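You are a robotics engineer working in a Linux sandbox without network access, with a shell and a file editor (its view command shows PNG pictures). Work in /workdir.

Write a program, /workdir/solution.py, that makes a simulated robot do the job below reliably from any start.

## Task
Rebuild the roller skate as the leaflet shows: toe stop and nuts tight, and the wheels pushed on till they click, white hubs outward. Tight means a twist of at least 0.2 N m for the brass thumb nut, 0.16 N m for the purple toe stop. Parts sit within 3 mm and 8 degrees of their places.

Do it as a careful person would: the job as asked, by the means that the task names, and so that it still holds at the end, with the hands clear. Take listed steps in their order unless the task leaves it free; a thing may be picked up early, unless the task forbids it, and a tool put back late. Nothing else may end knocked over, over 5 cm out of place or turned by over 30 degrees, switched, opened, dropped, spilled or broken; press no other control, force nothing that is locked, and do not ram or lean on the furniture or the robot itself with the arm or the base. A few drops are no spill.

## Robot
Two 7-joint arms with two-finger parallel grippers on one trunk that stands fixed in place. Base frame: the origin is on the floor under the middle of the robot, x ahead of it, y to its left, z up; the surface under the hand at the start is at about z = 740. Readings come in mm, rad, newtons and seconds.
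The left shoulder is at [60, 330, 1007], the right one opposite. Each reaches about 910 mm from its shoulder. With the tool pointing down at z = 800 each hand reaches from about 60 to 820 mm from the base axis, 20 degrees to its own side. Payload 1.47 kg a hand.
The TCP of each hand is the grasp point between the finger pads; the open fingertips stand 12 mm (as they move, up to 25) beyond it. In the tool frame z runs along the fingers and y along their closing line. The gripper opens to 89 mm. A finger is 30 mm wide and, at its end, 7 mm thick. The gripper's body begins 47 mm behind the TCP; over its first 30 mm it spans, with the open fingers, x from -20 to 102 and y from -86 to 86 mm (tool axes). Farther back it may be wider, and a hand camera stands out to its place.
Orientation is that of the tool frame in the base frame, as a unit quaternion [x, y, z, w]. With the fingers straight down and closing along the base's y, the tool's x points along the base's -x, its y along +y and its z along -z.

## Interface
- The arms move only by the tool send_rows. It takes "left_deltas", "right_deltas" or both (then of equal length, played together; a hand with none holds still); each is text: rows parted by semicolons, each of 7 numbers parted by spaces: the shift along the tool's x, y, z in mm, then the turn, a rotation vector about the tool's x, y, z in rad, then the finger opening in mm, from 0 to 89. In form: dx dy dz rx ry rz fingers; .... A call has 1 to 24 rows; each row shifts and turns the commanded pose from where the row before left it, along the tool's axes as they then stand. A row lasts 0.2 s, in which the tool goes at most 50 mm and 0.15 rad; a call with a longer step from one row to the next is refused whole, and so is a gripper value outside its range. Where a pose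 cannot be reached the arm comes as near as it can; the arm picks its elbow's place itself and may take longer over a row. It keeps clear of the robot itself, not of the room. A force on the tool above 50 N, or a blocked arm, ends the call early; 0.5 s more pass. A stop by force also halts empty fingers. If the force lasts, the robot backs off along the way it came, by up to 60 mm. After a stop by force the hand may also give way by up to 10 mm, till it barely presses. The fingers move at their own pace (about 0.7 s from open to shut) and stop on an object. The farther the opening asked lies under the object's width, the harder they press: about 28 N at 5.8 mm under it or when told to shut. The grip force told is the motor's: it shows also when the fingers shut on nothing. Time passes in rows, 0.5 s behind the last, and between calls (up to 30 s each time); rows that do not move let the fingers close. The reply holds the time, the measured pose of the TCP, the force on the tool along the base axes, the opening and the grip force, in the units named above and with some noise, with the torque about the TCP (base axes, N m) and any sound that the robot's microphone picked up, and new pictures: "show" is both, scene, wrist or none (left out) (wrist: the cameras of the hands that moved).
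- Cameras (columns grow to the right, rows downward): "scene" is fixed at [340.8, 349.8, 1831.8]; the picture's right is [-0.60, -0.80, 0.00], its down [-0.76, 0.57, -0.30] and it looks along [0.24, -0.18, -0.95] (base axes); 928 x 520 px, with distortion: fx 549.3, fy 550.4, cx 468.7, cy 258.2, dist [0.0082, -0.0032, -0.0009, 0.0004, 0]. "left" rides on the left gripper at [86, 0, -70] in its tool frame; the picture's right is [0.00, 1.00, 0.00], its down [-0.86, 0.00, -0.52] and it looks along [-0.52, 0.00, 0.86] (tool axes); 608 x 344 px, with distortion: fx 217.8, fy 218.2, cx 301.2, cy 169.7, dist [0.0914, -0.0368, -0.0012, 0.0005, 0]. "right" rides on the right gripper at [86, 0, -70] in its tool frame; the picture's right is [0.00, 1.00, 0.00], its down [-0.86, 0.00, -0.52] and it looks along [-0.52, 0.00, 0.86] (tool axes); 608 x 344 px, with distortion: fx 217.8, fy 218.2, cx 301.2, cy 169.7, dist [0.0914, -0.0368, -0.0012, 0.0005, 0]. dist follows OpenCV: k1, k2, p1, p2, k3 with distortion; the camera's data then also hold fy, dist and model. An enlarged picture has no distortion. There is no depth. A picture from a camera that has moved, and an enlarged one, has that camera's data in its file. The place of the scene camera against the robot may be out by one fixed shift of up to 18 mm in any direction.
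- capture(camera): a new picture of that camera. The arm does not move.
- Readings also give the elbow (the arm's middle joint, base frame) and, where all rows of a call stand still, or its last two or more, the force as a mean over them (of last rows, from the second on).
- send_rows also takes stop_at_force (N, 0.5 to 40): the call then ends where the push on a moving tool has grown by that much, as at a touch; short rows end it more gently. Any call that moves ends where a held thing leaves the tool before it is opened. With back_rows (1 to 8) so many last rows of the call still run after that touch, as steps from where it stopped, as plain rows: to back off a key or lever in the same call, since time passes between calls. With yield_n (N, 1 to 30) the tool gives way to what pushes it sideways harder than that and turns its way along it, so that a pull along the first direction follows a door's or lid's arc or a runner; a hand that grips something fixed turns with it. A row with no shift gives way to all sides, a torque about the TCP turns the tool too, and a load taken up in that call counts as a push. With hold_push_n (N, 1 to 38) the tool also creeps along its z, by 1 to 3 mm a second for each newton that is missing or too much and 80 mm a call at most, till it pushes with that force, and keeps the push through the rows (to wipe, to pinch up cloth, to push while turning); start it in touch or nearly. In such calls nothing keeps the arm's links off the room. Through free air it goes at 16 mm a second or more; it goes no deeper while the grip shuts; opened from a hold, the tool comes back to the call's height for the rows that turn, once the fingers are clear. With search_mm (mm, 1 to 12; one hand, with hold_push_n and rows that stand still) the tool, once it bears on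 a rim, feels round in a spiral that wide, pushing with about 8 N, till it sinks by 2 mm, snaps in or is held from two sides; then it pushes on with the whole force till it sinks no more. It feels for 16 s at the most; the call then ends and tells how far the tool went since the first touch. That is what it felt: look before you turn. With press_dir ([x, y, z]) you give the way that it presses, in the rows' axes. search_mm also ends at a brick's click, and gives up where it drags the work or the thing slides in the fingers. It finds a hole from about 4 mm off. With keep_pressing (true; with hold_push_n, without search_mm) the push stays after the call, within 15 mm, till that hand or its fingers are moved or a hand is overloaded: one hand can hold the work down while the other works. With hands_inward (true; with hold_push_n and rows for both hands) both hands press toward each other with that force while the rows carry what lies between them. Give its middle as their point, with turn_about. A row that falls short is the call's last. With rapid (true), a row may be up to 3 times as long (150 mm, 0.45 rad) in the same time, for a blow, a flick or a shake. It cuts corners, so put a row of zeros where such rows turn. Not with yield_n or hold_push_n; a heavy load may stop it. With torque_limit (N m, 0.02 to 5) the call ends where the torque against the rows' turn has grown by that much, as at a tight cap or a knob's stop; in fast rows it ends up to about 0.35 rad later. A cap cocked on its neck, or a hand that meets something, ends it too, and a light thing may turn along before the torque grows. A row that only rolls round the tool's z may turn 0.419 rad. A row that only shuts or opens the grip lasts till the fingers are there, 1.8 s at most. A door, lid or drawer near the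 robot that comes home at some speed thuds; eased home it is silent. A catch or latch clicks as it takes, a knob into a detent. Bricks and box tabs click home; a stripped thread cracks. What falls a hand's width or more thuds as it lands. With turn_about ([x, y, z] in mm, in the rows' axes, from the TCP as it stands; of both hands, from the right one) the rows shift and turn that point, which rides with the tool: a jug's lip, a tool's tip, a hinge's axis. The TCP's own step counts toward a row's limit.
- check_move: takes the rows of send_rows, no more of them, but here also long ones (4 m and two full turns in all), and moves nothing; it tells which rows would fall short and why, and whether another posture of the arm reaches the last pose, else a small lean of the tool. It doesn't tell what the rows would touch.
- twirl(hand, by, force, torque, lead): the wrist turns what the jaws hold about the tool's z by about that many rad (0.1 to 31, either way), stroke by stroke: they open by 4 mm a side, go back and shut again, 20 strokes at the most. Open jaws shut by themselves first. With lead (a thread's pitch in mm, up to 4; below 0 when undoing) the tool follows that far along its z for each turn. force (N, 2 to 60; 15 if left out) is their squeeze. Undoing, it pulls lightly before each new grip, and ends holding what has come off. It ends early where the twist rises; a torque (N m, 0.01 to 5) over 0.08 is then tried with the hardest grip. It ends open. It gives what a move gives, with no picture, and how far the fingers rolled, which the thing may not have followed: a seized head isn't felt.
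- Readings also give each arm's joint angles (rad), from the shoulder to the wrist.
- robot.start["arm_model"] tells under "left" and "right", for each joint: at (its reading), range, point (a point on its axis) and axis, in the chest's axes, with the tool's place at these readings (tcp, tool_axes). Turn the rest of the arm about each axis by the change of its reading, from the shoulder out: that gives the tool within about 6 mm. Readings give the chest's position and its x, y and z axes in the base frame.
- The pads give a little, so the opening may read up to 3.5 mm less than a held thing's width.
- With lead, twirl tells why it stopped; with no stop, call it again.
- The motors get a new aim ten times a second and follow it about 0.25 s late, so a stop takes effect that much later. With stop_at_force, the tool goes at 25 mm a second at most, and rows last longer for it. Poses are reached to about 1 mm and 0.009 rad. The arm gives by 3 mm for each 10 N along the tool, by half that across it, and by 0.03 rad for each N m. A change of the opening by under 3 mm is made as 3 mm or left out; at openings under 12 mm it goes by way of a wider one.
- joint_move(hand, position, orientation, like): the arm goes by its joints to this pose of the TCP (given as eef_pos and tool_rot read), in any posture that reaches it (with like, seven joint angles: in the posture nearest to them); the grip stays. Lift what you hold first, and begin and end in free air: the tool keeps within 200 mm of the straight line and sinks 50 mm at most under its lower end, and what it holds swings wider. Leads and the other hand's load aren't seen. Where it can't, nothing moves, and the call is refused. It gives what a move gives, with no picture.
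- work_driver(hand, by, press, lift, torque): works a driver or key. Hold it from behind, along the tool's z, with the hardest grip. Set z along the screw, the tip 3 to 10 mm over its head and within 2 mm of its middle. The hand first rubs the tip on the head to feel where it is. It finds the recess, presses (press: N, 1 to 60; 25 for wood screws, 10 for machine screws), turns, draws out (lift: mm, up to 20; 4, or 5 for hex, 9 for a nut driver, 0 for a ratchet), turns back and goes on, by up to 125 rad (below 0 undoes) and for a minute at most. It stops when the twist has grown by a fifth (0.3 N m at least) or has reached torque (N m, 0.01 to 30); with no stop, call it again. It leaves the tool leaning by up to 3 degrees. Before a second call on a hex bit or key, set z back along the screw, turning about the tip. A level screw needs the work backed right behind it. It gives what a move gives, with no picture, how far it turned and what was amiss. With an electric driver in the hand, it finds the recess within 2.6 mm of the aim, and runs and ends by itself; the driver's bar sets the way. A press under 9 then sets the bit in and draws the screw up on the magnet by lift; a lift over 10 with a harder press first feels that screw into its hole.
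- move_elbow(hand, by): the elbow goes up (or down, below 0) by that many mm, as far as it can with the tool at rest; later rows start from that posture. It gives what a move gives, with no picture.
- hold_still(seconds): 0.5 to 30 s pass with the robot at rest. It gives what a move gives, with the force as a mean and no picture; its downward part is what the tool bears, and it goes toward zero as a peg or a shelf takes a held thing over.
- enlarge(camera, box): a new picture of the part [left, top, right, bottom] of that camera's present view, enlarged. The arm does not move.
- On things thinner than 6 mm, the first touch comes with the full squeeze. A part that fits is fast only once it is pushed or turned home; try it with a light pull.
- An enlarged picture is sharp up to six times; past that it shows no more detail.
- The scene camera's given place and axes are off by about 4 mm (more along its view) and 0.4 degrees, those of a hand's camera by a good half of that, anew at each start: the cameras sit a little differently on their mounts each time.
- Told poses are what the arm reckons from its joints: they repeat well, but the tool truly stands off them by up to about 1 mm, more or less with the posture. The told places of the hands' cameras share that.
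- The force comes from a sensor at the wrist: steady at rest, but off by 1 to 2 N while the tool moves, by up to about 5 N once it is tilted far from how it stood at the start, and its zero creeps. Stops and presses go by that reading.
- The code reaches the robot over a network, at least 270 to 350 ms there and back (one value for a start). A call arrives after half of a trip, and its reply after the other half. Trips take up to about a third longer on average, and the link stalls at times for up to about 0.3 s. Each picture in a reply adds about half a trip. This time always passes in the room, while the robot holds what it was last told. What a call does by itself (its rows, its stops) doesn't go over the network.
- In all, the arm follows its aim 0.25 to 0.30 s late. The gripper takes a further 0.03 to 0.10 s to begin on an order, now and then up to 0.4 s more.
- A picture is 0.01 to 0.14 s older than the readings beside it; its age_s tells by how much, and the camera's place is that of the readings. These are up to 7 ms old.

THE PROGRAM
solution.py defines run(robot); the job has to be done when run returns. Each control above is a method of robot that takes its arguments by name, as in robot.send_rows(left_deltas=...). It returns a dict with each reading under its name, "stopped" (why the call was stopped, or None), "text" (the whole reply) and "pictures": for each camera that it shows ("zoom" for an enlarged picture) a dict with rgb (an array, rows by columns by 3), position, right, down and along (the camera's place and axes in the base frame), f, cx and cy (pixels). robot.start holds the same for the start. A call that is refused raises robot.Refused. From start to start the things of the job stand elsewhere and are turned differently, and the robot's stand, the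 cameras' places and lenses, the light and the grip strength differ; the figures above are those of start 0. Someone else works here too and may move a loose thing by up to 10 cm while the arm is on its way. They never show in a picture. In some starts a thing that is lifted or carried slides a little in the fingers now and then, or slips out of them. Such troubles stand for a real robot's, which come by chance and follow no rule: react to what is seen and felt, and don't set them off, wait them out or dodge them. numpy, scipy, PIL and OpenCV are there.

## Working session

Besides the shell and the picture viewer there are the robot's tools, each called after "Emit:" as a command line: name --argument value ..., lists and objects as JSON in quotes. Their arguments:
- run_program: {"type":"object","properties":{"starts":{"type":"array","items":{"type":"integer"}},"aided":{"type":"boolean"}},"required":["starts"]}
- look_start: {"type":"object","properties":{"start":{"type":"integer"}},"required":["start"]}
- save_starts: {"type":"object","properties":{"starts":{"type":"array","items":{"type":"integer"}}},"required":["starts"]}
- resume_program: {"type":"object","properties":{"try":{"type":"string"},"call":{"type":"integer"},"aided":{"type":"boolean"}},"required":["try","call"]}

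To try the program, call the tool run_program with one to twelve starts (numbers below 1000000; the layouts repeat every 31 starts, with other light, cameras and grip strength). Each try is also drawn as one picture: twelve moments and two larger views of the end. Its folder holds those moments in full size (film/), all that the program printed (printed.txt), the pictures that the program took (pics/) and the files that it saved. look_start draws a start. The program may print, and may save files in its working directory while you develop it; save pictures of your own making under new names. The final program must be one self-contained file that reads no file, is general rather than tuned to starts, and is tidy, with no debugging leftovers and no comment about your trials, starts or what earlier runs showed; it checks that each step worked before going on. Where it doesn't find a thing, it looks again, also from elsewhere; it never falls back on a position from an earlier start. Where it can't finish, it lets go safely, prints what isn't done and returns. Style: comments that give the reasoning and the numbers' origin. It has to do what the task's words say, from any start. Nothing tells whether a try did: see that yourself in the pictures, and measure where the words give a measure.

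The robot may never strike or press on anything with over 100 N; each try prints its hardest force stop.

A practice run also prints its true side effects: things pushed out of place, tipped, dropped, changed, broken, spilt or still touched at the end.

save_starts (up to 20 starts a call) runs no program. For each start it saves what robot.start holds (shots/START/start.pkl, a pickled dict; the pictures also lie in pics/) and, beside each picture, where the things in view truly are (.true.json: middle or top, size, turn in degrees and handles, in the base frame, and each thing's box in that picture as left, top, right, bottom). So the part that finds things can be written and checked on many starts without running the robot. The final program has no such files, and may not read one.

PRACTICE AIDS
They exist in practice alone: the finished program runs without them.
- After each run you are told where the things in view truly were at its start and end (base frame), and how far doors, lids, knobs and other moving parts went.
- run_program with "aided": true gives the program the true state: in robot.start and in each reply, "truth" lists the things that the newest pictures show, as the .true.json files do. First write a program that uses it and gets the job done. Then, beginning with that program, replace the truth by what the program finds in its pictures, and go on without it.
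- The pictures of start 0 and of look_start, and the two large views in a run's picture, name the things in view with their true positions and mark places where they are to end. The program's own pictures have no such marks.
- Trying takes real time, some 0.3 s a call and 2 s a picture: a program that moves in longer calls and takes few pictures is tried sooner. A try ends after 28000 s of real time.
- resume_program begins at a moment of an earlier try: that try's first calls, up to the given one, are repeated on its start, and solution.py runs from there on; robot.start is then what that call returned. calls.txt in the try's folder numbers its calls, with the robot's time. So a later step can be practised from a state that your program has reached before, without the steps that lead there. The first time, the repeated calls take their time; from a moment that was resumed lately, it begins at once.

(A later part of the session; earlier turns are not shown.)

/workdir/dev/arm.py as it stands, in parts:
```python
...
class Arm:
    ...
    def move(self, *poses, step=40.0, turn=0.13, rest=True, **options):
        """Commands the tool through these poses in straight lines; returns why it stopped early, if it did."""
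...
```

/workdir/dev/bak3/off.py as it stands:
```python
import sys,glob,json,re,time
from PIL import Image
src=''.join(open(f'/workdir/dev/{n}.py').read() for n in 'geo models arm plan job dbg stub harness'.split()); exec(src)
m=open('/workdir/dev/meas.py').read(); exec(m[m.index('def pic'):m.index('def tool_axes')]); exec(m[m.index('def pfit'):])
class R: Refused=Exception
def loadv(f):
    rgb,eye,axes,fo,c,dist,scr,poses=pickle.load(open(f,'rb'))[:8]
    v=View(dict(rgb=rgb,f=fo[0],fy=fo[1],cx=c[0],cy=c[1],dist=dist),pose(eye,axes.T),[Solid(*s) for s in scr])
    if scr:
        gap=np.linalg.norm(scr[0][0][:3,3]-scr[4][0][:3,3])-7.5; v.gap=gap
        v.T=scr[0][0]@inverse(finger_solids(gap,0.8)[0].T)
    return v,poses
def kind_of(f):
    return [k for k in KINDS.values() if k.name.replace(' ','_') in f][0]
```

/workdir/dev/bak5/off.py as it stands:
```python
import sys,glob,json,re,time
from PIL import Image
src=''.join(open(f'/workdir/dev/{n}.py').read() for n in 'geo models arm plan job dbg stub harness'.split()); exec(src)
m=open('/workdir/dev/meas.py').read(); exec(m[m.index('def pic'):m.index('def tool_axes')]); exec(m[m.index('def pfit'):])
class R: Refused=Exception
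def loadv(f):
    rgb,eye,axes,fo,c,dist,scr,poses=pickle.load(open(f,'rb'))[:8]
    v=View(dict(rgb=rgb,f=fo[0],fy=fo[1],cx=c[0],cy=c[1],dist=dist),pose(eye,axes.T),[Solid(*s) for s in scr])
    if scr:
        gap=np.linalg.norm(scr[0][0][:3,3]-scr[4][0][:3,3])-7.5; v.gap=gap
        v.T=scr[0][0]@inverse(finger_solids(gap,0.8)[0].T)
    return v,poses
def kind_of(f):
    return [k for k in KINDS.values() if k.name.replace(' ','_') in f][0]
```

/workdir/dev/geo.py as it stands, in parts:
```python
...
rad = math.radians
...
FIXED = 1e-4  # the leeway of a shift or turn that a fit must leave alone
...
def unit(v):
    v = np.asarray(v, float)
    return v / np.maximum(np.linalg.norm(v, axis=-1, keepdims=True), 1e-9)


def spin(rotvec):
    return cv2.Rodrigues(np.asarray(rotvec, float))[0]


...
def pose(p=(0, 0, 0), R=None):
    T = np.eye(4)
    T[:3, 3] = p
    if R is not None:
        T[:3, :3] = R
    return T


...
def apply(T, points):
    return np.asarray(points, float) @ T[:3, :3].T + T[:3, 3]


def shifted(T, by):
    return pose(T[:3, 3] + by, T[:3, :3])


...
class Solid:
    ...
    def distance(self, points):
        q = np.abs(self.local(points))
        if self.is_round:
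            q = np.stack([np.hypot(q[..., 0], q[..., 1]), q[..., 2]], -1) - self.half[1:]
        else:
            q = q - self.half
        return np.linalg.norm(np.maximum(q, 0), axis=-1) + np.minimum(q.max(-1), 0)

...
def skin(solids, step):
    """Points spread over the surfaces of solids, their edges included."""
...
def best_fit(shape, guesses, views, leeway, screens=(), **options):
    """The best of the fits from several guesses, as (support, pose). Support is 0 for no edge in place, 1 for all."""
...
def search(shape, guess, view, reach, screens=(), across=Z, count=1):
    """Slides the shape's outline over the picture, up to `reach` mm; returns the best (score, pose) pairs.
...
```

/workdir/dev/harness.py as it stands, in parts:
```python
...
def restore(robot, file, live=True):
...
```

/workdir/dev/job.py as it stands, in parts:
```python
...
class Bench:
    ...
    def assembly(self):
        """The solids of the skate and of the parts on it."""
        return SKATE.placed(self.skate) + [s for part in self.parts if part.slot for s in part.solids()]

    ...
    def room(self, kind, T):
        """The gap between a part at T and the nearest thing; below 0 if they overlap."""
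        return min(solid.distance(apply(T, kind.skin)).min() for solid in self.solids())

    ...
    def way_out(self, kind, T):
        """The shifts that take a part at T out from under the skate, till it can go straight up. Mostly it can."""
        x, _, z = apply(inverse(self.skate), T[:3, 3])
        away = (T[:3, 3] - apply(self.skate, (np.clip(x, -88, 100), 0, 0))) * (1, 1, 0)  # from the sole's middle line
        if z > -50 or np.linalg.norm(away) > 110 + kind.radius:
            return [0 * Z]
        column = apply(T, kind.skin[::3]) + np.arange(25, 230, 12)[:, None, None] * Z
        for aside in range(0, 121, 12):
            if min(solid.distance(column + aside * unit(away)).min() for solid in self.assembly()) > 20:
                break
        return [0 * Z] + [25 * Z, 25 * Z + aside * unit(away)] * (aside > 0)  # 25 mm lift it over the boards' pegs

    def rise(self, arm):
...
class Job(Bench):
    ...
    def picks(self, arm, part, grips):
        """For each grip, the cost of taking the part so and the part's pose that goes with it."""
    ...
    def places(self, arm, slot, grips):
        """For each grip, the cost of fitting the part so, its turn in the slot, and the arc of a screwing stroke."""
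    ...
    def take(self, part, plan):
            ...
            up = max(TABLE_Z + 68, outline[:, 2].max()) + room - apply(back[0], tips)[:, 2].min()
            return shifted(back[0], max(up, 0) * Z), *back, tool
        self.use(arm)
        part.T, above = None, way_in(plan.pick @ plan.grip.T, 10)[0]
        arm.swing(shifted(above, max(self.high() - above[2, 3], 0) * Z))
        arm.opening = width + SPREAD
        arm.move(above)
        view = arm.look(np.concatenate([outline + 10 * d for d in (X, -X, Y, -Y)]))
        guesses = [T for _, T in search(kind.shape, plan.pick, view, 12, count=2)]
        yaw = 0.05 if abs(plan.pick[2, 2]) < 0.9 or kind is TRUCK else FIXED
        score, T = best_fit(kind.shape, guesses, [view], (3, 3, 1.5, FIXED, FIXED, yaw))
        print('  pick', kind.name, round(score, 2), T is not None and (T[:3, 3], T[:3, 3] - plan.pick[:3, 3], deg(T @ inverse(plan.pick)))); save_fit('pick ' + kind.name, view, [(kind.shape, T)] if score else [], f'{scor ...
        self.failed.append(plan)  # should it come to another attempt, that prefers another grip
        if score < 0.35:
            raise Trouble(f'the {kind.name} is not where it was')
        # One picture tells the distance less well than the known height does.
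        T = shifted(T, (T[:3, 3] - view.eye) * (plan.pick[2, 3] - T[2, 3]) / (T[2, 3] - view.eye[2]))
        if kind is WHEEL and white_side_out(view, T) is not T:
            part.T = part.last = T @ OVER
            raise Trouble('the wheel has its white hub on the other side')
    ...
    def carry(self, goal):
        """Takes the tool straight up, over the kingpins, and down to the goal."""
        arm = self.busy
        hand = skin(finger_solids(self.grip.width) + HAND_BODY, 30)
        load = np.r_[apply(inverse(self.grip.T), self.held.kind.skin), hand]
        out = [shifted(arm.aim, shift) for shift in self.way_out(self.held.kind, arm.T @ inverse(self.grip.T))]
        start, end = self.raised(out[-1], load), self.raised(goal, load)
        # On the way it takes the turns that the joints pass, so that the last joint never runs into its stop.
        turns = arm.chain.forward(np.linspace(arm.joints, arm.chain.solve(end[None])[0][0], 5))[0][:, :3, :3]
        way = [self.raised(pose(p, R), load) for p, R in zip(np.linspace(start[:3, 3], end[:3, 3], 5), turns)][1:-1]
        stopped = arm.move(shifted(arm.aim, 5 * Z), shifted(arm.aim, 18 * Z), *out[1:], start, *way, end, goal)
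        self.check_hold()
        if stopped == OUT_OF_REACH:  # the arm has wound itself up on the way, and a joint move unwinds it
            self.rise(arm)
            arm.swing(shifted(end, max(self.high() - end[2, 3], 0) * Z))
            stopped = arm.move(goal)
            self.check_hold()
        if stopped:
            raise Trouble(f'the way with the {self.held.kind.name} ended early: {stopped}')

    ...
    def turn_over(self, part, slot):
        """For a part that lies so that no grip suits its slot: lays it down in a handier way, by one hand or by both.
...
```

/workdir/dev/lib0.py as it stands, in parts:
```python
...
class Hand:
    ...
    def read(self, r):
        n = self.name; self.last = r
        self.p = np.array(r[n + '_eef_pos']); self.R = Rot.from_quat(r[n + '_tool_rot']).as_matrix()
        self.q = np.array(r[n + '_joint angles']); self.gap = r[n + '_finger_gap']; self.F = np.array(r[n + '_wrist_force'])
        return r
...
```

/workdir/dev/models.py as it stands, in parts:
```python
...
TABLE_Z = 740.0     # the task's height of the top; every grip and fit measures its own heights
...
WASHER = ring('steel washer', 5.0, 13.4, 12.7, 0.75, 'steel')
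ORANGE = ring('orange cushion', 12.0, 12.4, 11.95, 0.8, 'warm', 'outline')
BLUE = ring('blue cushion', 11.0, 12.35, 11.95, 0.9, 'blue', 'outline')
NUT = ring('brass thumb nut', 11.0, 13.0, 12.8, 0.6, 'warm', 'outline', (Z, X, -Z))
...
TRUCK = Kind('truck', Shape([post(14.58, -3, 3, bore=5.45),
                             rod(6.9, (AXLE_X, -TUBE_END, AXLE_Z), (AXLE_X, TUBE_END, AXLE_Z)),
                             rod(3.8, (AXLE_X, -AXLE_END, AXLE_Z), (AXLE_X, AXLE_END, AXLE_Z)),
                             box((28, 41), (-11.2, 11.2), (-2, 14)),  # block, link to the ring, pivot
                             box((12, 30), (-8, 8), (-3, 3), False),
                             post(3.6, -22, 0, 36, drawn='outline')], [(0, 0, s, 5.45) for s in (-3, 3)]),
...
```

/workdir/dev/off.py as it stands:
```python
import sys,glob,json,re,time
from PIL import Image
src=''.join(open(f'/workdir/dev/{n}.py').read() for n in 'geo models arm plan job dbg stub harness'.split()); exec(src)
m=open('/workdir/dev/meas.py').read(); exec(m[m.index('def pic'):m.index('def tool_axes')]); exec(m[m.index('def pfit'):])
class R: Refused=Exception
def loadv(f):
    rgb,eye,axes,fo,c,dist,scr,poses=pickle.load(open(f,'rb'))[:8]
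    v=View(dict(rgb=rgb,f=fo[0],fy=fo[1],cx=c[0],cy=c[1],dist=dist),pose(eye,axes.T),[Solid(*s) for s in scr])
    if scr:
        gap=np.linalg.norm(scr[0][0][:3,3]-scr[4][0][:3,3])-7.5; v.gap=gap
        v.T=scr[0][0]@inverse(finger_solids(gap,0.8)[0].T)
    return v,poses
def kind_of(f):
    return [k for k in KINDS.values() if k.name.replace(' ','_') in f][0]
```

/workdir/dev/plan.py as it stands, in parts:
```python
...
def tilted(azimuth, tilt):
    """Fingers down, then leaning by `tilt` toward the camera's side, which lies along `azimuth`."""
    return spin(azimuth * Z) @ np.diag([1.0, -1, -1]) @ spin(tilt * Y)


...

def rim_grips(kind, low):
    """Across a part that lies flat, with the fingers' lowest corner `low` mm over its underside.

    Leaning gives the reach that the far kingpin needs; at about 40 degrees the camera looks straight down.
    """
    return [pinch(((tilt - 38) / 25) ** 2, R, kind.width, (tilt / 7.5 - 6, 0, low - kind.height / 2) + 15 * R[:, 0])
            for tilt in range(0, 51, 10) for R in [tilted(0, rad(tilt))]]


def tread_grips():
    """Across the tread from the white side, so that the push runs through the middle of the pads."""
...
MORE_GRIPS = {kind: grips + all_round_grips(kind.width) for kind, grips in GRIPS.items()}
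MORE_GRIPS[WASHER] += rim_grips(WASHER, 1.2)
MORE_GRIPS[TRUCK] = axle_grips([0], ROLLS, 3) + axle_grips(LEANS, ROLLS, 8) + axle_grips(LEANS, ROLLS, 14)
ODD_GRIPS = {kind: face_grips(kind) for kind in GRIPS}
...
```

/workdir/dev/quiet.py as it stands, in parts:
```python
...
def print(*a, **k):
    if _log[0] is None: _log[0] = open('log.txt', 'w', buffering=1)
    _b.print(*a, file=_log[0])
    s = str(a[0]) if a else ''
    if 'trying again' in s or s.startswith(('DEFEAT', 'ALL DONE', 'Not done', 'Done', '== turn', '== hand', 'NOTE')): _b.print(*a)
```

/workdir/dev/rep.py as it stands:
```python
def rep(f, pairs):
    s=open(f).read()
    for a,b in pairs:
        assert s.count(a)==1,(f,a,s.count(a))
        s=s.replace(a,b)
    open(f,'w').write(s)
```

```bash
cd /workdir/dev; for f in ../runs/0[456]*/log.txt; do awk -v f=$(basename $(dirname $f)) '/^== /{nut=($0~/brass/)} nut&&/^  held/{h=$0} nut&&/move<slide_on/{t0=$1} nut&&/press<slide_on/{t1=$1; s=$0; sub(/.*since the first touch: /,"",s); sub(/\].*/,"]",s); g=$0; sub(/.*\] g/,"",g); sub(/ q.*/,"",g)} nut&&/^  felt/{printf "%s dt %.1f gap %s went %s %s\n", f, t1-t0, g, substr(s,1,22), $0}' $f; done > /tmp/nuts.txt; wc -l /tmp/nuts.txt; grep -E '^05[3-9]|^06' /tmp/nuts.txt | sed 's/  */ /g'
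```

```text
124 /tmp/nuts.txt
053_start20 dt 7.4 gap 25.5 went [0.0, -0.2, -0.4] felt 9.73 [ 0.49 -0.97 9.73]
053_start20 dt 5.9 gap 25.5 went [-0.1, -0.1, -0.2] felt 8.59 [0.43 0.64 8.59]
053_start42 dt 17.9 gap 25.7 went [0.0, 0.0, -0.6] felt 8.37 [-0.36 -0.83 8.37]
053_start42 dt 18.1 gap 25.7 went [0.1, 0.1, -1.7] felt 4.71 [-0.33 -0.83 4.71]
053_start44 dt 10.1 gap 26.9 went [0.1, 0.3, -0.4] felt 7.89 [0.38 0.64 7.89]
053_start44 dt 8.2 gap 26.0 went [-0.3, -0.3, -0.3] felt 10.11 [-0.84 -1.02 10.11]
053_start45 dt 17.8 gap 25.7 went [-0.4, -0.1, -1.3] felt 7.73 [ 0.43 -0.14 7.71]
053_start45 dt 7.9 gap 26.1 went [-0.3, 0.1, -0.4] felt 9.89 [ 0.25 -0.04 9.89]
053_start47 dt 5.2 gap 26.9 went [0.2, 0.0, -0.3] felt 7.86 [ 0.26 -0.53 7.86]
053_start47 dt 6.7 gap 25.5 went [-0.2, -0.4, -0.2] felt 9.58 [-0.33 0.31 9.58]
053_start54 dt 17.9 gap 25.5 went [-0.1, -0.2, -1.0] felt 9.1 [-0.06 -0.61 9.08]
053_start54 dt 18.0 gap 25.5 went [-0.4, 0.0, -0.9] felt 8.59 [-0.07 -0.34 8.55]
054_start46 dt 4.2 gap 25.5 went [-0.3, -0.4, -0.2] felt 7.58 [-0.56 0.18 7.58]
054_start46 dt 7.4 gap 25.5 went [-1.3, -0.3, 0.0] felt -1.33 [-0.67 0.72 -1.33]
054_start46 dt 17.9 gap 25.5 went [0.3, 1.0, -1.0] felt 8.18 [-0.29 1.44 8.19]
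055_start100 dt 18.0 gap 25.6 went [-0.1, 0.1, -0.4] felt 9.74 [-0.48 -0.78 9.75]
055_start100 dt 18.0 gap 25.6 went [0.3, 2.1, -0.8] felt 8.06 [2.29 1.05 8.05]
055_start93 dt 11.0 gap 25.5 went [-0.4, 0.1, -0.6] felt 8.53 [1.14 1.09 8.53]
055_start93 dt 4.8 gap 27.0 went [-0.1, -0.3, -0.1] felt 7.86 [ 0.23 -0.36 7.86]
055_start94 dt 5.8 gap 26.9 went [-0.1, -0.1, -0.3] felt 7.83 [-0.49 0.28 7.83]
055_start94 dt 12.6 gap 25.5 went [-0.2, -0.5, -0.4] felt 8.69 [0.31 0.62 8.69]
055_start95 dt 5.4 gap 26.9 went [0.2, 0.0, -0.2] felt 8.39 [-0.92 -1.14 8.39]
055_start95 dt 17.8 gap 25.5 went [0.2, 0.0, -0.9] felt 7.39 [0.32 0.34 7.39]
055_start96 dt 6.4 gap 25.5 went [-0.3, 0.0, -0.2] felt 8.88 [1.03 0.67 8.88]
055_start96 dt 8.4 gap 25.5 went [-0.2, -0.1, -0.2] felt 9.75 [-0.23 -0.76 9.75]
055_start97 dt 6.0 gap 25.7 went [-0.2, 0.0, -0.4] felt 7.44 [-0.13 0.01 7.44]
055_start97 dt 17.9 gap 25.7 went [0.2, 0.1, -1.0] felt 7.4 [-0.06 0.86 7.41]
055_start98 dt 6.0 gap 25.7 went [0.0, 0.2, -0.2] felt 7.16 [0.64 0.87 7.16]
055_start98 dt 5.2 gap 25.7 went [-0.1, -0.2, -0.2] felt 9.13 [ 0.46 -0.24 9.13]
056_start99 dt 18.0 gap 25.6 went [0.4, -0.1, -1.3] felt 6.0 [0.64 1.24 6.02]
056_start99 dt 6.3 gap 25.6 went [-0.2, -0.2, -0.2] felt 7.91 [ 0.65 -0.37 7.91]
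058_start101 dt 17.8 gap 25.6 went [-0.1, -0.4, -1.1] felt 8.3 [ 1.05 -1.12 8.26]
058_start101 dt 18.1 gap 25.6 went [-0.1, -0.1, -1.8] felt 4.79 [-0.99 -1.06 4.8 ]
058_start102 dt 17.8 gap 25.7 went [-0.1, -0.4, -1.5] felt 7.32 [-0.14 -0.33 7.38]
058_start102 dt 13.1 gap 26.9 went [-0.3, 0.3, -0.8] felt 8.01 [0.32 0.35 8.01]
058_start103 dt 6.1 gap 25.7 went [-0.1, 0.1, -0.9] felt 6.49 [-0.05 0.17 6.49]
058_start103 dt 17.7 gap 25.7 went [0.1, -0.5, -0.7] felt 7.23 [0.26 0.18 7.23]
058_start104 dt 5.4 gap 25.7 went [0.5, 1.4, -1.7] felt 8.9 [0.96 0.73 8.9 ]
058_start104 dt 7.3 gap 25.7 went [-0.3, -1.6, -0.4] felt 9.39 [-1.47 -0.73 9.39]
058_start105 dt 7.9 gap 26.0 went [-0.5, 0.2, -0.4] felt 6.83 [0.89 1.44 6.83]
058_start105 dt 17.9 gap 26.8 went [0.1, 0.0, -0.8] felt 8.2 [0.49 0.08 8.25]
058_start106 dt 18.2 gap 26.8 went [0.0, 0.0, -0.9] felt 5.11 [-0.79 -1.06 5.2 ]
058_start106 dt 6.7 gap 26.0 went [-0.1, -0.4, -0.3] felt 8.58 [-0.25 1.01 8.58]
058_start107 dt 12.3 gap 25.7 went [-0.2, 0.0, -0.8] felt 5.6 [-0.03 -0.03 5.6 ]
058_start107 dt 17.7 gap 25.7 went [0.2, -0.2, -0.3] felt 10.65 [ 0.95 1.1 10.7 ]
058_start108 dt 8.9 gap 0.0 went [0.3, -2.5, 3.4] felt 19.5 [-1.99 -3.1 19.5 ]
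058_start108 dt 7.5 gap 25.5 went [-1.3, -0.1, 0.1] felt -3.41 [-1.11 -0.52 -3.41]
058_start108 dt 4.8 gap 25.9 went [0.1, 0.1, -0.2] felt 7.59 [-0.29 -0.53 7.59]
058_start108 dt 17.9 gap 25.5 went [-0.3, -0.4, -0.3] felt 9.73 [-0.13 0.56 9.8 ]
058_start109 dt 10.3 gap 25.6 went [0.7, 0.9, -0.6] felt 8.5 [1.82 0.52 8.5 ]
058_start109 dt 14.7 gap 26.0 went [-0.1, 0.5, -0.6] felt 9.25 [ 0.07 -0.32 9.25]
058_start110 dt 6.7 gap 25.6 went [0.6, 1.5, -2.8] felt 7.78 [1.06 0.49 7.78]
058_start110 dt 6.1 gap 26.6 went [-0.2, -0.3, -0.2] felt 10.06 [-0.08 -0.36 10.06]
059_start111 dt 17.9 gap 25.5 went [0.2, 0.1, -1.2] felt 7.31 [0.57 0.98 7.31]
059_start111 dt 17.7 gap 25.5 went [0.2, -1.1, -1.8] felt 9.04 [-0.55 -1.18 9.04]
059_start112 dt 5.9 gap 26.0 went [-0.1, 0.2, -0.3] felt 5.75 [ 0.46 -1.06 5.75]
059_start112 dt 6.8 gap 0.0 went [-5.5, -2.9, 5.0] felt 15.25 [-6.02 -3.99 15.25]
059_start112 dt 7.5 gap 25.6 went [1.6, -0.6, -2.3] felt 6.31 [-1.37 -0.2 6.31]
059_start113 dt 8.0 gap 25.6 went [-0.1, -0.1, -0.5] felt 7.23 [0.42 0.06 7.23]
059_start113 dt 5.5 gap 25.6 went [-0.2, -0.2, -0.2] felt 8.8 [ 0.21 -0.4 8.8 ]
059_start114 dt 7.7 gap 26.8 went [-0.2, -0.1, -0.3] felt 8.96 [0.02 1.56 8.96]
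059_start114 dt 17.6 gap 25.6 went [0.2, -0.1, -0.7] felt 10.61 [-0.13 -0.12 10.58]
059_start115 dt 1.6 gap 25.6 went 714.0 l press<slide_on felt 7.5 [1.26 1.56 7.5 ]
059_start115 dt 6.4 gap 26.8 went [-0.3, -0.7, -0.3] felt 7.9 [ 0.22 -0.21 7.9 ]
059_start116 dt 17.9 gap 25.6 went [0.0, 0.2, -1.2] felt 6.69 [-0.09 0.19 6.69]
059_start116 dt 17.9 gap 25.6 went [-0.3, -0.6, -1.1] felt 8.42 [-0.36 -0.03 8.39]
059_start117 dt 2.7 gap 0.0 went [1.0, 0.8, -1.7] felt 15.31 [-1.65 -0.99 15.31]
059_start117 dt 6.1 gap 25.6 went [-0.1, 0.1, -0.3] felt 7.34 [ 0.57 -0.3 7.34]
059_start117 dt 17.8 gap 25.6 went [0.4, 0.6, -1.1] felt 8.83 [ 0.96 -0.29 8.79]
059_start124 dt 5.8 gap 26.9 went [-0.1, -2.3, -2.4] felt 8.49 [-0.18 -1.26 8.49]
059_start124 dt 9.1 gap 26.5 went [0.1, 0.4, -0.8] felt 8.86 [ 0.29 -1.13 8.86]
059_start125 dt 18.1 gap 26.5 went [0.2, 0.3, -1.3] felt 4.64 [0.44 0.68 4.64]
059_start125 dt 10.1 gap 25.7 went [-0.2, -0.1, -0.4] felt 8.66 [0.63 0.44 8.66]
059_start126 dt 18.1 gap 26.5 went [1.1, 1.2, -1.1] felt 5.7 [1.32 0.23 5.68]
059_start126 dt 11.1 gap 25.6 went [0.1, 0.3, -0.4] felt 8.26 [0.74 0.04 8.26]
059_start127 dt 4.4 gap 25.9 went [-0.2, 0.1, -0.1] felt 6.98 [0.94 0.59 6.98]
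059_start127 dt 5.1 gap 25.6 went [-0.1, -0.1, -0.1] felt 9.05 [ 0.17 -0.71 9.05]
059_start128 dt 5.8 gap 26.9 went [-0.3, 0.0, -0.3] felt 9.5 [-0.56 -0.74 9.5 ]
059_start128 dt 7.4 gap 25.6 went [-0.1, -0.2, -0.2] felt 6.09 [0.87 0.9 6.09]
060_start111 dt 18.1 gap 25.5 went [0.2, 0.0, -1.0] felt 5.3 [0.47 1.61 5.5 ]
060_start111 dt 3.8 gap 0.0 went [1.3, 1.6, 0.6] felt 11.8 [ 0.74 -1.42 11.8 ]
```

```bash
cd /workdir/dev; ls ../runs/060_start111/ck*; cat > t57.py <<'EOF'
exec(open('/workdir/dev/off.py').read())
# strays on the skate: what does the planner offer?
import random
class Stop(Exception): pass
def settle(job, kind, x, y):
    """rest on plate / sole, tilted across the plate's edge"""
    r, h, a = kind.width / 2, kind.height, abs(y)
    if a <= 19.6: R_, z = np.eye(3), h / 2
    elif a - r < 19.6:
        t = math.atan2(4, a + r - 19.6); R_ = spin(-math.copysign(t, y) * X); z = -4 + r * math.sin(t) + h / 2 * math.cos(t)
    else: R_, z = np.eye(3), -4 + h / 2
    return job.skate @ pose((x, y, z + 0.1), R_)
def verdict(job, slot, part):
    got = []
    def take(p, plan): got.append(('take', plan.cost)); raise Stop
    def use(a): got.append(('drag', 0)); raise Stop
    job.take, job.use, job.round_up = take, use, lambda *a: None
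    others = [p for p in job.parts if p.kind is slot.kind and not p.slot and p is not part]
    job.parts = [p for p in job.parts if p not in others]
    for s in job.slots:
        pass
    T = part.T
    try:
        grips = MORE_GRIPS[slot.kind]
        best = min(pk[0] + pl[0] for arm in job.arms for pk, pl in zip(job.picks(arm, part, grips), PLACES[arm]))
        if best < np.inf: return 'direct', best
        job.turn_over(part, slot)
    except Stop: return got[0]
    except Defeat: return 'NONE', 0
    finally: part.T = T
run, names = sys.argv[1], sys.argv[2].split(',')
cks = sorted(glob.glob(f'/workdir/runs/{run}/ck*.pkl'), key=lambda f: int(f.split('ck')[-1][:-4]))
for f in cks:
    job = restore(R(), f, live=False)
    slot = next((s for s in job.slots if not s.part), None)
    if not slot or not any(slot.name.startswith(n) for n in names): continue
    part = [p for p in job.parts if p.kind is slot.kind and not p.slot][0]
    PLACES = {arm: job.places(arm, slot, MORE_GRIPS[slot.kind]) for arm in job.arms}
    rng = np.random.default_rng(1); n = 0; count = collections.Counter(); t0 = time.time()
    while n < int(sys.argv[3]):
        x, y = slot.T[0, 3] + rng.normal() * 30, rng.uniform(-42, 42)
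        if not -100 < x < 110: continue
        part.T = None; T = settle(job, slot.kind, x, y)
        if job.room(slot.kind, T) < -0.6: continue
        part.T = T; n += 1
        v = verdict(job, slot, part); count[v[0]] += 1
        print(slot.name, round(x), round(y), v[0], round(v[1], 1), flush=True)
    print('==', slot.name, dict(count), round(time.time() - t0))
EOF
(timeout 560 python3 t57.py 060_start111 'front brass' 14 > /tmp/o1.txt 2>&1 &  timeout 560 python3 t57.py 060_start111 'rear brass' 14 > /tmp/o2.txt 2>&1; wait); grep -v '^== turn' /tmp/o1.txt /tmp/o2.txt | cut -c1-150
```

```text
../runs/060_start111/ck255.pkl
../runs/060_start111/ck270.pkl
../runs/060_start111/ck28.pkl
../runs/060_start111/ck287.pkl
../runs/060_start111/ck303.pkl
../runs/060_start111/ck320.pkl
../runs/060_start111/ck342.pkl
../runs/060_start111/ck361.pkl
../runs/060_start111/ck377.pkl
../runs/060_start111/ck393.pkl
../runs/060_start111/ck410.pkl
../runs/060_start111/ck425.pkl
../runs/060_start111/ck597.pkl
/tmp/o1.txt:front brass thumb nut -32 38 drag 0
/tmp/o1.txt:front brass thumb nut -32 38 drag 0
/tmp/o1.txt:front brass thumb nut -15 -6 direct 4.6
/tmp/o1.txt:front brass thumb nut -31 -40 drag 0
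/tmp/o1.txt:front brass thumb nut -64 24 direct 7.4
/tmp/o1.txt:front brass thumb nut -65 -20 NONE 0
/tmp/o1.txt:front brass thumb nut -3 40 direct 6.4
/tmp/o1.txt:front brass thumb nut -36 39 drag 0
/tmp/o1.txt:front brass thumb nut -46 -32 NONE 0
/tmp/o1.txt:front brass thumb nut -75 23 NONE 0
/tmp/o1.txt:front brass thumb nut 19 35 direct 7.0
/tmp/o1.txt:front brass thumb nut -91 -37 drag 0
/tmp/o1.txt:front brass thumb nut -39 30 NONE 0
/tmp/o1.txt:front brass thumb nut -62 -20 NONE 0
/tmp/o1.txt:== front brass thumb nut {'drag': 5, 'direct': 4, 'NONE': 5} 327
/tmp/o2.txt:rear brass thumb nut 52 38 drag 0
/tmp/o2.txt:rear brass thumb nut 52 38 drag 0
/tmp/o2.txt:rear brass thumb nut 53 -40 drag 0
/tmp/o2.txt:rear brass thumb nut 20 24 direct 6.4
/tmp/o2.txt:rear brass thumb nut 19 -20 take 2.6
/tmp/o2.txt:rear brass thumb nut 81 40 NONE 0
/tmp/o2.txt:rear brass thumb nut 48 39 drag 0
/tmp/o2.txt:rear brass thumb nut 38 -32 drag 0
/tmp/o2.txt:rear brass thumb nut 9 23 direct 8.6
/tmp/o2.txt:rear brass thumb nut 103 35 drag 0
/tmp/o2.txt:rear brass thumb nut -7 -37 direct 13.8
/tmp/o2.txt:rear brass thumb nut 45 30 NONE 0
/tmp/o2.txt:rear brass thumb nut 22 -20 drag 0
/tmp/o2.txt:rear brass thumb nut 14 1 direct 6.1
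/tmp/o2.txt:== rear brass thumb nut {'drag': 7, 'direct': 4, 'take': 1, 'NONE': 2} 235
```

```bash
cd /workdir/dev; sed -n 95,379p geo.py | grep -v '#D$'
```

```text
        q = np.abs(self.local(points))
        if self.is_round:
            q = np.stack([np.hypot(q[..., 0], q[..., 1]), q[..., 2]], -1) - self.half[1:]
        else:
            q = q - self.half
        return np.linalg.norm(np.maximum(q, 0), axis=-1) + np.minimum(q.max(-1), 0)

    def hides(self, eye, points):
        """Which points it hides; it is shrunk a little so as not to hide its own outline."""
        o, d, half = self.local(eye), self.local(points) - self.local(eye), self.half - 0.15
        d[np.abs(d) < 1e-9] = 1e-9
        a, b = (-half - o) / d, (half - o) / d
        enter, leave = np.minimum(a, b).max(1), np.maximum(a, b).min(1)
        if self.is_round:
            dd = d[:, 0] ** 2 + d[:, 1] ** 2
            mid = -(d[:, :2] @ o[:2]) / dd
            chord = np.sqrt(np.maximum(mid ** 2 - (o[:2] @ o[:2] - half[0] ** 2) / dd, 0))
            enter, leave = np.maximum(enter, mid - chord), np.minimum(leave, mid + chord)
        hit = (enter < leave) & (enter < 1) & (leave > 0)
        if self.taper or self.bore:
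            x, y, z = (o + np.linspace(enter, np.minimum(leave, 1), 9 if self.taper else 2)[..., None] * d).T
            out = np.hypot(x, y)
            hit &= (out < self.radius(z) - 0.15 if self.taper else out > self.bore + 0.15).any(1)
        return hit

    def edges(self, eye, step):
        """Its rims and outline as seen from `eye`: a list of (points, tangents)."""
        c, R, h = self.T[:3, 3], self.T[:3, :3], self.half
        if self.is_round:
            ends = [(c + z * R[:, 2], self.radius(z)) for z in (-h[2], h[2])]
            found = [circle(end, R, radius, step) for end, radius in ends]
            e = self.local(eye)
            if self.drawn == 'outline':  # a rounded rim shows only where the surface turns away
                points, tangents = found[int(e[2] > 0)]
                away = (np.cross(tangents, R[:, 2]) * (eye - points)).sum(1) < 0
                found[int(e[2] > 0)] = points[away], tangents[away]
            cosine = self.radius(e[2]) / max(math.hypot(e[0], e[1]), 1e-9)
            if abs(cosine) < 0.95:
                for a in (bearing(e) - math.acos(cosine), bearing(e) + math.acos(cosine)):
                    out = R[:, 0] * math.cos(a) + R[:, 1] * math.sin(a)
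                    found.append(line(*(end + radius * out for end, radius in ends), step))
            return found
        arms = (R * h).T
        return [line(mid - arms[i], mid + arms[i], step) for i in range(3)
                for mid in (c + s * arms[i - 1] + t * arms[i - 2] for s in (-1, 1) for t in (-1, 1))]


def rod(radius, start, end, drawn=True):
    start, end = np.array(start, float), np.array(end, float)
    return Solid(pose((start + end) / 2, frame(end - start)),
                 [radius, radius, np.linalg.norm(end - start) / 2], True, drawn)


def post(radius, z0, z1, x=0.0, y=0.0, drawn=True, **options):
    return Solid(pose((x, y, (z0 + z1) / 2)), [radius, radius, (z1 - z0) / 2], True, drawn, **options)


def box(xs, ys, zs, drawn=True):
    spans = np.array([xs, ys, zs], float)
    return Solid(pose(spans.mean(1)), np.abs(spans[:, 1] - spans[:, 0]) / 2, False, drawn)


def circle(centre, R, radius, step):
    a = np.linspace(0, 2 * math.pi, max(12, int(2 * math.pi * radius / step)), endpoint=False)[:, None]
    return (centre + radius * (np.cos(a) * R[:, 0] + np.sin(a) * R[:, 1]),
            np.cos(a) * R[:, 1] - np.sin(a) * R[:, 0])


def line(a, b, step):
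    n = max(1, int(np.linalg.norm(b - a) / step))
    return a + (np.arange(n)[:, None] + 0.5) / n * (b - a), np.tile(unit(b - a), (n, 1))


def skin(solids, step):
    """Points spread over the surfaces of solids, their edges included."""
    points = []
    for s in solids:
        axes = [np.linspace(-h, h, max(2, math.ceil(2 * h / step) + 1)) for h in s.half]
        grid = np.stack(np.meshgrid(*axes), -1).reshape(-1, 3)
        grid = grid[(np.abs(grid) > s.half - 1e-6).any(1)]
        if s.is_round:  # squeeze the square section into a round one
            grid[:, :2] = unit(grid[:, :2]) * np.abs(grid[:, :2]).max(1, keepdims=True)
        points.append(apply(s.T, grid))
    return np.concatenate(points)


class Shape:
    """A thing's solids, and level circles (x, y, z, radius) on them: holes, hubs, chamfers."""

    def __init__(self, solids, circles=()):
        self.solids, self.circles = list(solids), list(circles)

    def placed(self, T):
        return [s.moved(T) for s in self.solids]

    def edges(self, T, eye, step, screens=()):
        """Points and tangents of the edges that `eye` sees with the thing at T, past the solids `screens`."""
        solids = self.placed(T)
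        found = [e for s in solids if s.drawn for e in s.edges(eye, step)]
        found += [circle(apply(T, c[:3]), T[:3, :3], c[3], step) for c in self.circles]
        points, tangents = (np.concatenate(part) for part in zip(*found))
        seen = np.ones(len(points), bool)
        for s in solids + list(screens):
            seen &= ~s.hides(eye, points)
        return points[seen], tangents[seen]


# ---------------------------------------------------------------- pictures

def camera_of(picture):
    """The told pose of a picture's camera: x to the right, y down, z along the view."""
    return pose(picture['position'], spin(rotvec_of(np.c_[picture['right'], picture['down'], picture['along']])))


class View:
    """A picture with its camera; `screens` are solids known to stand in it (the fingers)."""

    def __init__(self, picture, camera=None, screens=()):
        camera = camera_of(picture) if camera is None else camera
        self.rgb, self.eye, self.axes = np.asarray(picture['rgb']), camera[:3, 3], camera[:3, :3].T
        self.f = np.array([picture['f'], picture.get('fy', picture['f'])])
        self.centre = np.array([picture['cx'], picture['cy']])
        self.dist = np.array(picture.get('dist', np.zeros(5)), float)
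        self.size = np.array(self.rgb.shape[1::-1])
        self.screens = list(screens)

    def project(self, points):
        v = (np.asarray(points, float) - self.eye) @ self.axes.T
        depth = np.maximum(v[..., 2], 1.0)
        x, y = v[..., 0] / depth, v[..., 1] / depth
        k1, k2, p1, p2, _ = self.dist
        r2 = np.minimum(x * x + y * y, 3.0)  # the lens model folds back beyond the picture's corners
        k = 1 + k1 * r2 + k2 * r2 * r2
        u = np.stack([x * k + 2 * p1 * x * y + p2 * (r2 + 2 * x * x),
                      y * k + 2 * p2 * x * y + p1 * (r2 + 2 * y * y)], -1)
        return u * self.f + self.centre

    def inside(self, uv, margin=1):
        return ((uv >= margin) & (uv <= self.size - 1 - margin)).all(-1)

    def ray(self, uv):
        aim = (np.asarray(uv, float) - self.centre) / self.f
        v = aim.copy()
        for _ in range(12):  # undo the distortion by iteration
            d = np.concatenate([v, np.ones(v.shape[:-1] + (1,))], -1) @ self.axes
            v = v + aim - (self.project(self.eye + 100 * d) - self.centre) / self.f
        return unit(d)

    def on_level(self, uv, z):
        d = self.ray(uv)
        return self.eye + d * (z - self.eye[2]) / np.minimum(d[..., 2:], -1e-3)

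    def pixel_size(self, point):
        return max((point - self.eye) @ self.axes[2], 20.0) / self.f[0]

    def slopes(self):
        """Each colour's slope along columns and rows, in units of the picture's own grain."""
        image = cv2.GaussianBlur(np.log(self.rgb.astype(np.float32) + 30), (0, 0), 0.9)
        gx, gy = cv2.Sobel(image, -1, 1, 0), cv2.Sobel(image, -1, 0, 1)
        grain = np.float32(np.clip(np.percentile(np.sqrt((gx ** 2 + gy ** 2).sum(2)), 35), 0.03, 0.09))
        return gx / grain, gy / grain

    def directions(self):
        """The direction of the edge at each pixel, as a vector at twice its angle: an edge has no front or back."""
        gx, gy = self.slopes
        xx, yy, xy = (gx * gx).sum(2), (gy * gy).sum(2), (gx * gy).sum(2)
        return cv2.GaussianBlur(np.dstack([xx - yy, 2 * xy]) / (xx + yy + 4)[..., None], (0, 0), 1.2)

    def outline(self, shape, T, screens=(), spacing=3.0):
        """The shape's visible edges: their points in space and in the picture, and their normals there."""
        step = spacing * self.pixel_size(T[:3, 3])
        points, tangents = shape.edges(T, self.eye, step, self.screens + list(screens))
        uv = self.project(points)
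        along = unit(self.project(points + 0.05 * tangents) - uv)
        return points, uv, np.c_[-along[:, 1], along[:, 0]]

    def edge_peaks(self, uv, normals, reach):
        """Where edges cross each normal within `reach` pixels, and how clear they are (0 to 1)."""
        offsets = np.arange(-reach - 1, reach + 1.1, 0.5)
        at = (uv[:, None] + offsets[:, None] * normals[:, None]).astype(np.float32)
        gx, gy = (cv2.remap(g, at[..., 0], at[..., 1], cv2.INTER_LINEAR) for g in self.slopes)
        nx, ny = normals[:, 0, None, None], normals[:, 1, None, None]
        across = np.linalg.norm(gx * nx + gy * ny, axis=2)
        lengthwise = np.linalg.norm(gx * ny - gy * nx, axis=2)
        before, here, after = across[:, :-4], across[:, 2:-2], across[:, 4:]
        peak = (here >= across[:, 1:-3]) & (here > across[:, 3:-1])
        between = np.clip((after - before) / np.maximum(2 * (2 * here - before - after), 1e-6), -0.5, 0.5)
        excess = np.maximum(here - 1.5 * lengthwise[:, 2:-2] - 0.7, 0)
        return offsets[2:-2] + between, peak * excess / (excess + 1.5)


def edge_misfits(view, shape, T, screens, reach):
    """For each edge point of the shape, the likeliest edge of the picture within `reach` pixels.

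    Returns the points, their normals, the edges' offsets, how clear they are, and each point's share:
    points that fall together in the picture count as one, so that no pose gains by lining up its rims.
    """
    points, uv, normals = view.outline(shape, T, screens)
    keep = view.inside(uv, 3)
    points, uv, normals = points[keep], uv[keep], normals[keep]
    if not len(points):
        return points, normals, np.zeros(0), np.zeros(0), np.zeros(0)
    offsets, clear = view.edge_peaks(uv, normals, math.ceil(reach))
    weights = clear * np.exp(-2 * (offsets / reach) ** 2)
    best = np.arange(len(uv)), weights.argmax(1)
    shares = 1 / cKDTree(uv).query_ball_point(uv, 2.4, return_length=True)
    return points, normals, offsets[best], weights[best], shares


def fit(shape, guess, views, leeway, screens=(), pull=8.0, axes=None):
    """Pulls the shape's edges onto those of the pictures and returns its pose.

    leeway: how far the guess may be off, as three shifts and three turns along `axes` (else the base's).
    pull: from how many pixels away an edge draws at first.
    """
    basis = np.kron(np.eye(2), np.eye(3) if axes is None else axes)
    stiffness = basis @ np.diag(1 / np.square(leeway)) @ basis.T
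    T = guess
    for reach in np.r_[np.geomspace(pull, 2.5, 6), 2.5, 2.5]:
        lhs = stiffness.copy()
        rhs = -stiffness @ np.r_[T[:3, 3] - guess[:3, 3], rotvec_of(T[:3, :3] @ guess[:3, :3].T)]
        for view in views:
            points, normals, offsets, weights, shares = edge_misfits(view, shape, T, screens, reach)
            uv = view.project(points)
            push = np.stack([((view.project(points + 0.01 * a) - uv) * normals).sum(1) / 0.01 for a in (X, Y, Z)], 1)
            J = np.c_[push, np.cross(points - T[:3, 3], push)]
            weights = weights * shares / 8  # neighbouring points share their errors
            lhs += J.T @ (J * weights[:, None])
            rhs += J.T @ (weights * offsets)
        step = np.linalg.solve(lhs, rhs)
        T = shifted(turned(T, step[3:], T[:3, 3]), step[:3])
    return T


def best_fit(shape, guesses, views, leeway, screens=(), **options):
    """The best of the fits from several guesses, as (support, pose). Support is 0 for no edge in place, 1 for all."""
    best, most = (0.0, None), -np.inf
    for guess in guesses:
        T = fit(shape, guess, views, leeway, screens, **options)
        weights, shares = np.concatenate([edge_misfits(view, shape, T, screens, 2.5)[3:] for view in views], 1)
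        evidence = (weights - 0.25) @ shares  # the sum, so that a pose gains nothing by showing fewer edges
        if evidence > most:
            best, most = (float(weights @ shares / max(shares.sum(), 40)), T), evidence
    return best


def search(shape, guess, view, reach, screens=(), across=Z, count=1):
    """Slides the shape's outline over the picture, up to `reach` mm; returns the best (score, pose) pairs.

    The poses are shifted in the plane whose normal is `across`. Edges score by their direction alone,
    so that clutter averages out and faint steel edges count like strong ones.
    """
    _, uv, normals = view.outline(shape, guess, screens, 2.0)
    if len(uv) < 12:
        return []
    span = int(min(reach / view.pixel_size(guess[:3, 3]), 400)) + 1
    low = np.floor(uv.min(0)).astype(int)
    size = np.ceil(uv.max(0)).astype(int) - low + 1
    if size.max() > 1500:
        return []
    template = np.zeros((size[1], size[0], 2), np.float32)
    cells = np.rint(uv - low).astype(int)
    np.add.at(template, (cells[:, 1], cells[:, 0]),
              np.c_[normals[:, 0] ** 2 - normals[:, 1] ** 2, 2 * normals[:, 0] * normals[:, 1]] / len(uv))
    move = np.float32([[1, 0, span - low[0]], [0, 1, span - low[1]]])
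    scores = cv2.matchTemplate(cv2.warpAffine(view.directions, move, tuple(int(n) for n in size + 2 * span)),
                               template, cv2.TM_CCORR)
    found, middle = [], view.project(guess[:3, 3])
    for _ in range(count):
        _, score, _, at = cv2.minMaxLoc(scores)
        d = view.ray(middle + at - span)
        found.append((score, pose(view.eye + d * ((guess[:3, 3] - view.eye) @ across) / (d @ across), guess[:3, :3])))
        cv2.circle(scores, at, max(3, int(3 / view.pixel_size(guess[:3, 3]))), -1.0, -1)
    return found


def recognise(shape, guesses, views, reach, leeway, count=1, wanted=lambda T: True, across=Z, **options):
    """The best fit among the `wanted` poses that searches in the first view turn up, as (support, pose)."""
    found = [f for G in guesses for f in search(shape, G, views[0], reach, across=across, count=count)]
    likeliest = itertools.islice((T for _, T in sorted(found, key=lambda f: -f[0]) if wanted(T)), 12)
    # A thing's outline changes with its place in the picture, so search once more from close by.
    guesses = [G for T in likeliest for _, G in search(shape, T, views[0], 6, across=across)]
    return best_fit(shape, guesses, views, leeway, **options)
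```

```bash
cd /workdir/dev; cat > /tmp/p.py <<'EOF'
from rep import rep
rep('job.py', [
('''        """The shifts that take a part at T out from under the skate, till it can go straight up. Mostly it can."""
''', '''        """The shifts that take a part at T out from under the skate or its axles, till it can go straight up."""
'''),
('''        if z > -50 or np.linalg.norm(away) > 110 + kind.radius:
            return [0 * Z]
        column = apply(T, kind.skin[::3]) + np.arange(25, 230, 12)[:, None, None] * Z
        for aside in range(0, 121, 12):
            if min(solid.distance(column + aside * unit(away)).min() for solid in self.assembly()) > 20:
                break
        return [0 * Z] + [25 * Z, 25 * Z + aside * unit(away)] * (aside > 0)  # 25 mm lift it over the boards' pegs
''', '''        on_pin = z > 15 or z > -50 and np.linalg.norm(away) < 10
        if on_pin or np.linalg.norm(away) > 110 + kind.radius:
            return [0 * Z]
        column = apply(T, kind.skin[::3]) + np.arange(25, 230, 12)[:, None, None] * Z
        for aside in range(0, 121, 12):
            if min(solid.distance(column + aside * unit(away)).min() for solid in self.assembly()) > 20:
                break
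        lift = 25 if z < -50 else 2  # over the boards' pegs, or just off the sole
        return [0 * Z] + [lift * Z + out * unit(away) for out in range(0, aside + 1, 12) if aside]
'''),
('''        stopped = arm.move(shifted(arm.aim, 5 * Z), shifted(arm.aim, 18 * Z), *out[1:], start, *way, end, goal)
''', '''        stopped = arm.move(*(out[1:] or [shifted(arm.aim, h * Z) for h in (5, 18)]), start, *way, end, goal)
'''),
('''        guesses = [T for _, T in search(kind.shape, plan.pick, view, 12, count=2)]
        yaw = 0.05 if abs(plan.pick[2, 2]) < 0.9 or kind is TRUCK else FIXED
        score, T = best_fit(kind.shape, guesses, [view], (3, 3, 1.5, FIXED, FIXED, yaw))
''', '''        screens = self.assembly() if plan.pick[2, 3] > TABLE_Z + 100 else []
        guesses = [T for _, T in search(kind.shape, plan.pick, view, 12, screens, count=2)]
        yaw = 0.05 if abs(plan.pick[2, 2]) < 0.9 or kind is TRUCK else FIXED
        score, T = best_fit(kind.shape, guesses, [view], (3, 3, 1.5, FIXED, FIXED, yaw), screens)
'''),
])
rep('plan.py', [
('''def rim_grips(kind, low):
''', '''def rim_grips(kind, low, tilts=range(0, 51, 10)):
'''),
('''            for tilt in range(0, 51, 10) for R in [tilted(0, rad(tilt))]]


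def tread''', '''            for tilt in tilts for R in [tilted(0, rad(tilt))]]


def tread'''),
('''MORE_GRIPS[WASHER] += rim_grips(WASHER, 1.2)
''', '''MORE_GRIPS[WASHER] += rim_grips(WASHER, 1.2, range(0, 91, 10))
for low_part in (ORANGE, BLUE, NUT):  # nearly level fingers get at what lies on the sole, under an axle
    MORE_GRIPS[low_part] += rim_grips(low_part, 2.7, (60, 70, 80, 90))
'''),
])
EOF
PYTHONPATH=. python3 /tmp/p.py; (timeout 560 python3 t57.py 060_start111 'front brass' 14 > /tmp/o1.txt 2>&1 &  timeout 560 python3 t57.py 060_start111 'rear brass' 14 > /tmp/o2.txt 2>&1; wait); cat /tmp/o1.txt /tmp/o2.txt | cut -c1-150
```

```text
== turn over brass thumb nut: left cost 21.02 w 26.0 z [ 0. -1.  0.]  
front brass thumb nut -32 38 take 7.2
== turn over brass thumb nut: left cost 21.06 w 26.0 z [ 0. -1.  0.]  
front brass thumb nut -32 38 take 7.2
front brass thumb nut -15 -6 direct 4.6
== turn over brass thumb nut: right cost 19.68 w 26.0 z [-0.17  0.97 -0.17]  
front brass thumb nut -31 -40 take 8.1
front brass thumb nut -64 24 direct 7.3
== turn over brass thumb nut: right cost 17.48 w 26.0 z [ 0.16  0.98 -0.06]  
front brass thumb nut -65 -20 take 6.3
front brass thumb nut -3 40 direct 6.4
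== turn over brass thumb nut: left cost 21.06 w 26.0 z [ 0.18 -0.98  0.  ]  
front brass thumb nut -36 39 take 7.2
front brass thumb nut -46 -32 NONE 0
front brass thumb nut -75 23 NONE 0
== turn over brass thumb nut: left cost 17.58 w 26.0 z [ 0.   -0.98 -0.17]  
front brass thumb nut 19 35 take 8.7
== turn over brass thumb nut: right cost 24.00 w 26.0 z [-0.  1. -0.]  
front brass thumb nut -91 -37 take 7.5
front brass thumb nut -39 30 NONE 0
front brass thumb nut -62 -20 NONE 0
== front brass thumb nut {'take': 7, 'direct': 3, 'NONE': 4} 202
== turn over brass thumb nut: left cost 21.48 w 26.0 z [ 0.18 -0.98  0.  ]  
rear brass thumb nut 52 38 take 7.7
== turn over brass thumb nut: left cost 21.47 w 26.0 z [ 0.18 -0.98  0.  ]  
rear brass thumb nut 52 38 take 7.6
== turn over brass thumb nut: right cost 24.93 w 26.0 z [ 0.17  0.99 -0.  ]  
rear brass thumb nut 53 -40 take 8.5
== turn over brass thumb nut: left cost 14.85 w 26.0 z [ 0.17 -0.98  0.05]  
rear brass thumb nut 20 24 take 5.9
== turn: drag brass thumb nut left 47.0 [737.02  97.69 916.29] [ 0. 70.  0.] [ 0.22 -0.53 -0.82]
rear brass thumb nut 19 -20 drag 0
rear brass thumb nut 81 40 NONE 0
== turn over brass thumb nut: left cost 21.39 w 26.0 z [ 0.18 -0.98  0.  ]  
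rear brass thumb nut 48 39 take 7.6
== turn: drag brass thumb nut left 3.1 [756.29  84.31 913.03] [-35.   -60.62   0.  ] [ 0.58  0.03 -0.82]
rear brass thumb nut 38 -32 drag 0
== turn over brass thumb nut: left cost 10.85 w 26.0 z [ 0.15 -0.95 -0.29]  
rear brass thumb nut 9 23 take 5.0
== turn: drag brass thumb nut left 5.2 [821.66 143.56 909.65] [ 0. 70.  0.] [ 0.59 -0.32 -0.74]
rear brass thumb nut 103 35 drag 0
rear brass thumb nut -7 -37 direct 13.8
rear brass thumb nut 45 30 NONE 0
== turn over brass thumb nut: right cost 17.30 w 26.0 z [ 0.16  0.98 -0.07]  
rear brass thumb nut 22 -20 take 6.1
rear brass thumb nut 14 1 direct 6.1
== rear brass thumb nut {'take': 7, 'drag': 3, 'NONE': 2, 'direct': 2} 190
```

```bash
cd /workdir/dev; cat > t58.py <<'EOF'
src57 = open('t57.py').read(); exec(src57[:src57.index('run, names')])
job = restore(R(), '/workdir/runs/060_start111/ck597.pkl', live=False)
slot = next(s for s in job.slots if not s.part); part = [p for p in job.parts if p.kind is NUT and not p.slot][0]
G = MORE_GRIPS[NUT]
PL = {arm: job.places(arm, slot, G) for arm in job.arms}
for x, y in ((19, 35), (-46, -32), (-39, 30), (-75, 23)):
    part.T = settle(job, NUT, x, y); way = job.way_out(NUT, part.T)
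    print(x, y, 'way', len(way), way[-1])
    real = job.way_out
    for name, w in (('side', real), ('up', lambda k, T: [0 * Z])):
        job.way_out = w
        for arm in job.arms:
            pk = job.picks(arm, part, G)
            print('  ', name, arm.name, [(i, round(p[0], 1), round(PL[arm][i][0], 1)) for i, p in enumerate(pk) if p[0] < np.inf])
    job.way_out = real
EOF
python3 t58.py | sed 's/np.float64//g'
```

```text
19 35 way 3 [-0.02 12.    2.  ]
   side left [(44, (8.7), inf), (45, (7.3), inf)]
   side right []
   up left [(3, (3.3), (3.4)), (45, (7.9), inf)]
   up right []
-46 -32 way 7 [  0.12 -60.     2.  ]
   side left []
   side right []
   up left []
   up right []
-39 30 way 7 [-0.11 60.    2.  ]
   side left []
   side right []
   up left []
   up right []
-75 23 way 9 [-0.15 84.    2.  ]
   side left [(44, (7.5), inf)]
   side right []
   up left []
   up right []
```

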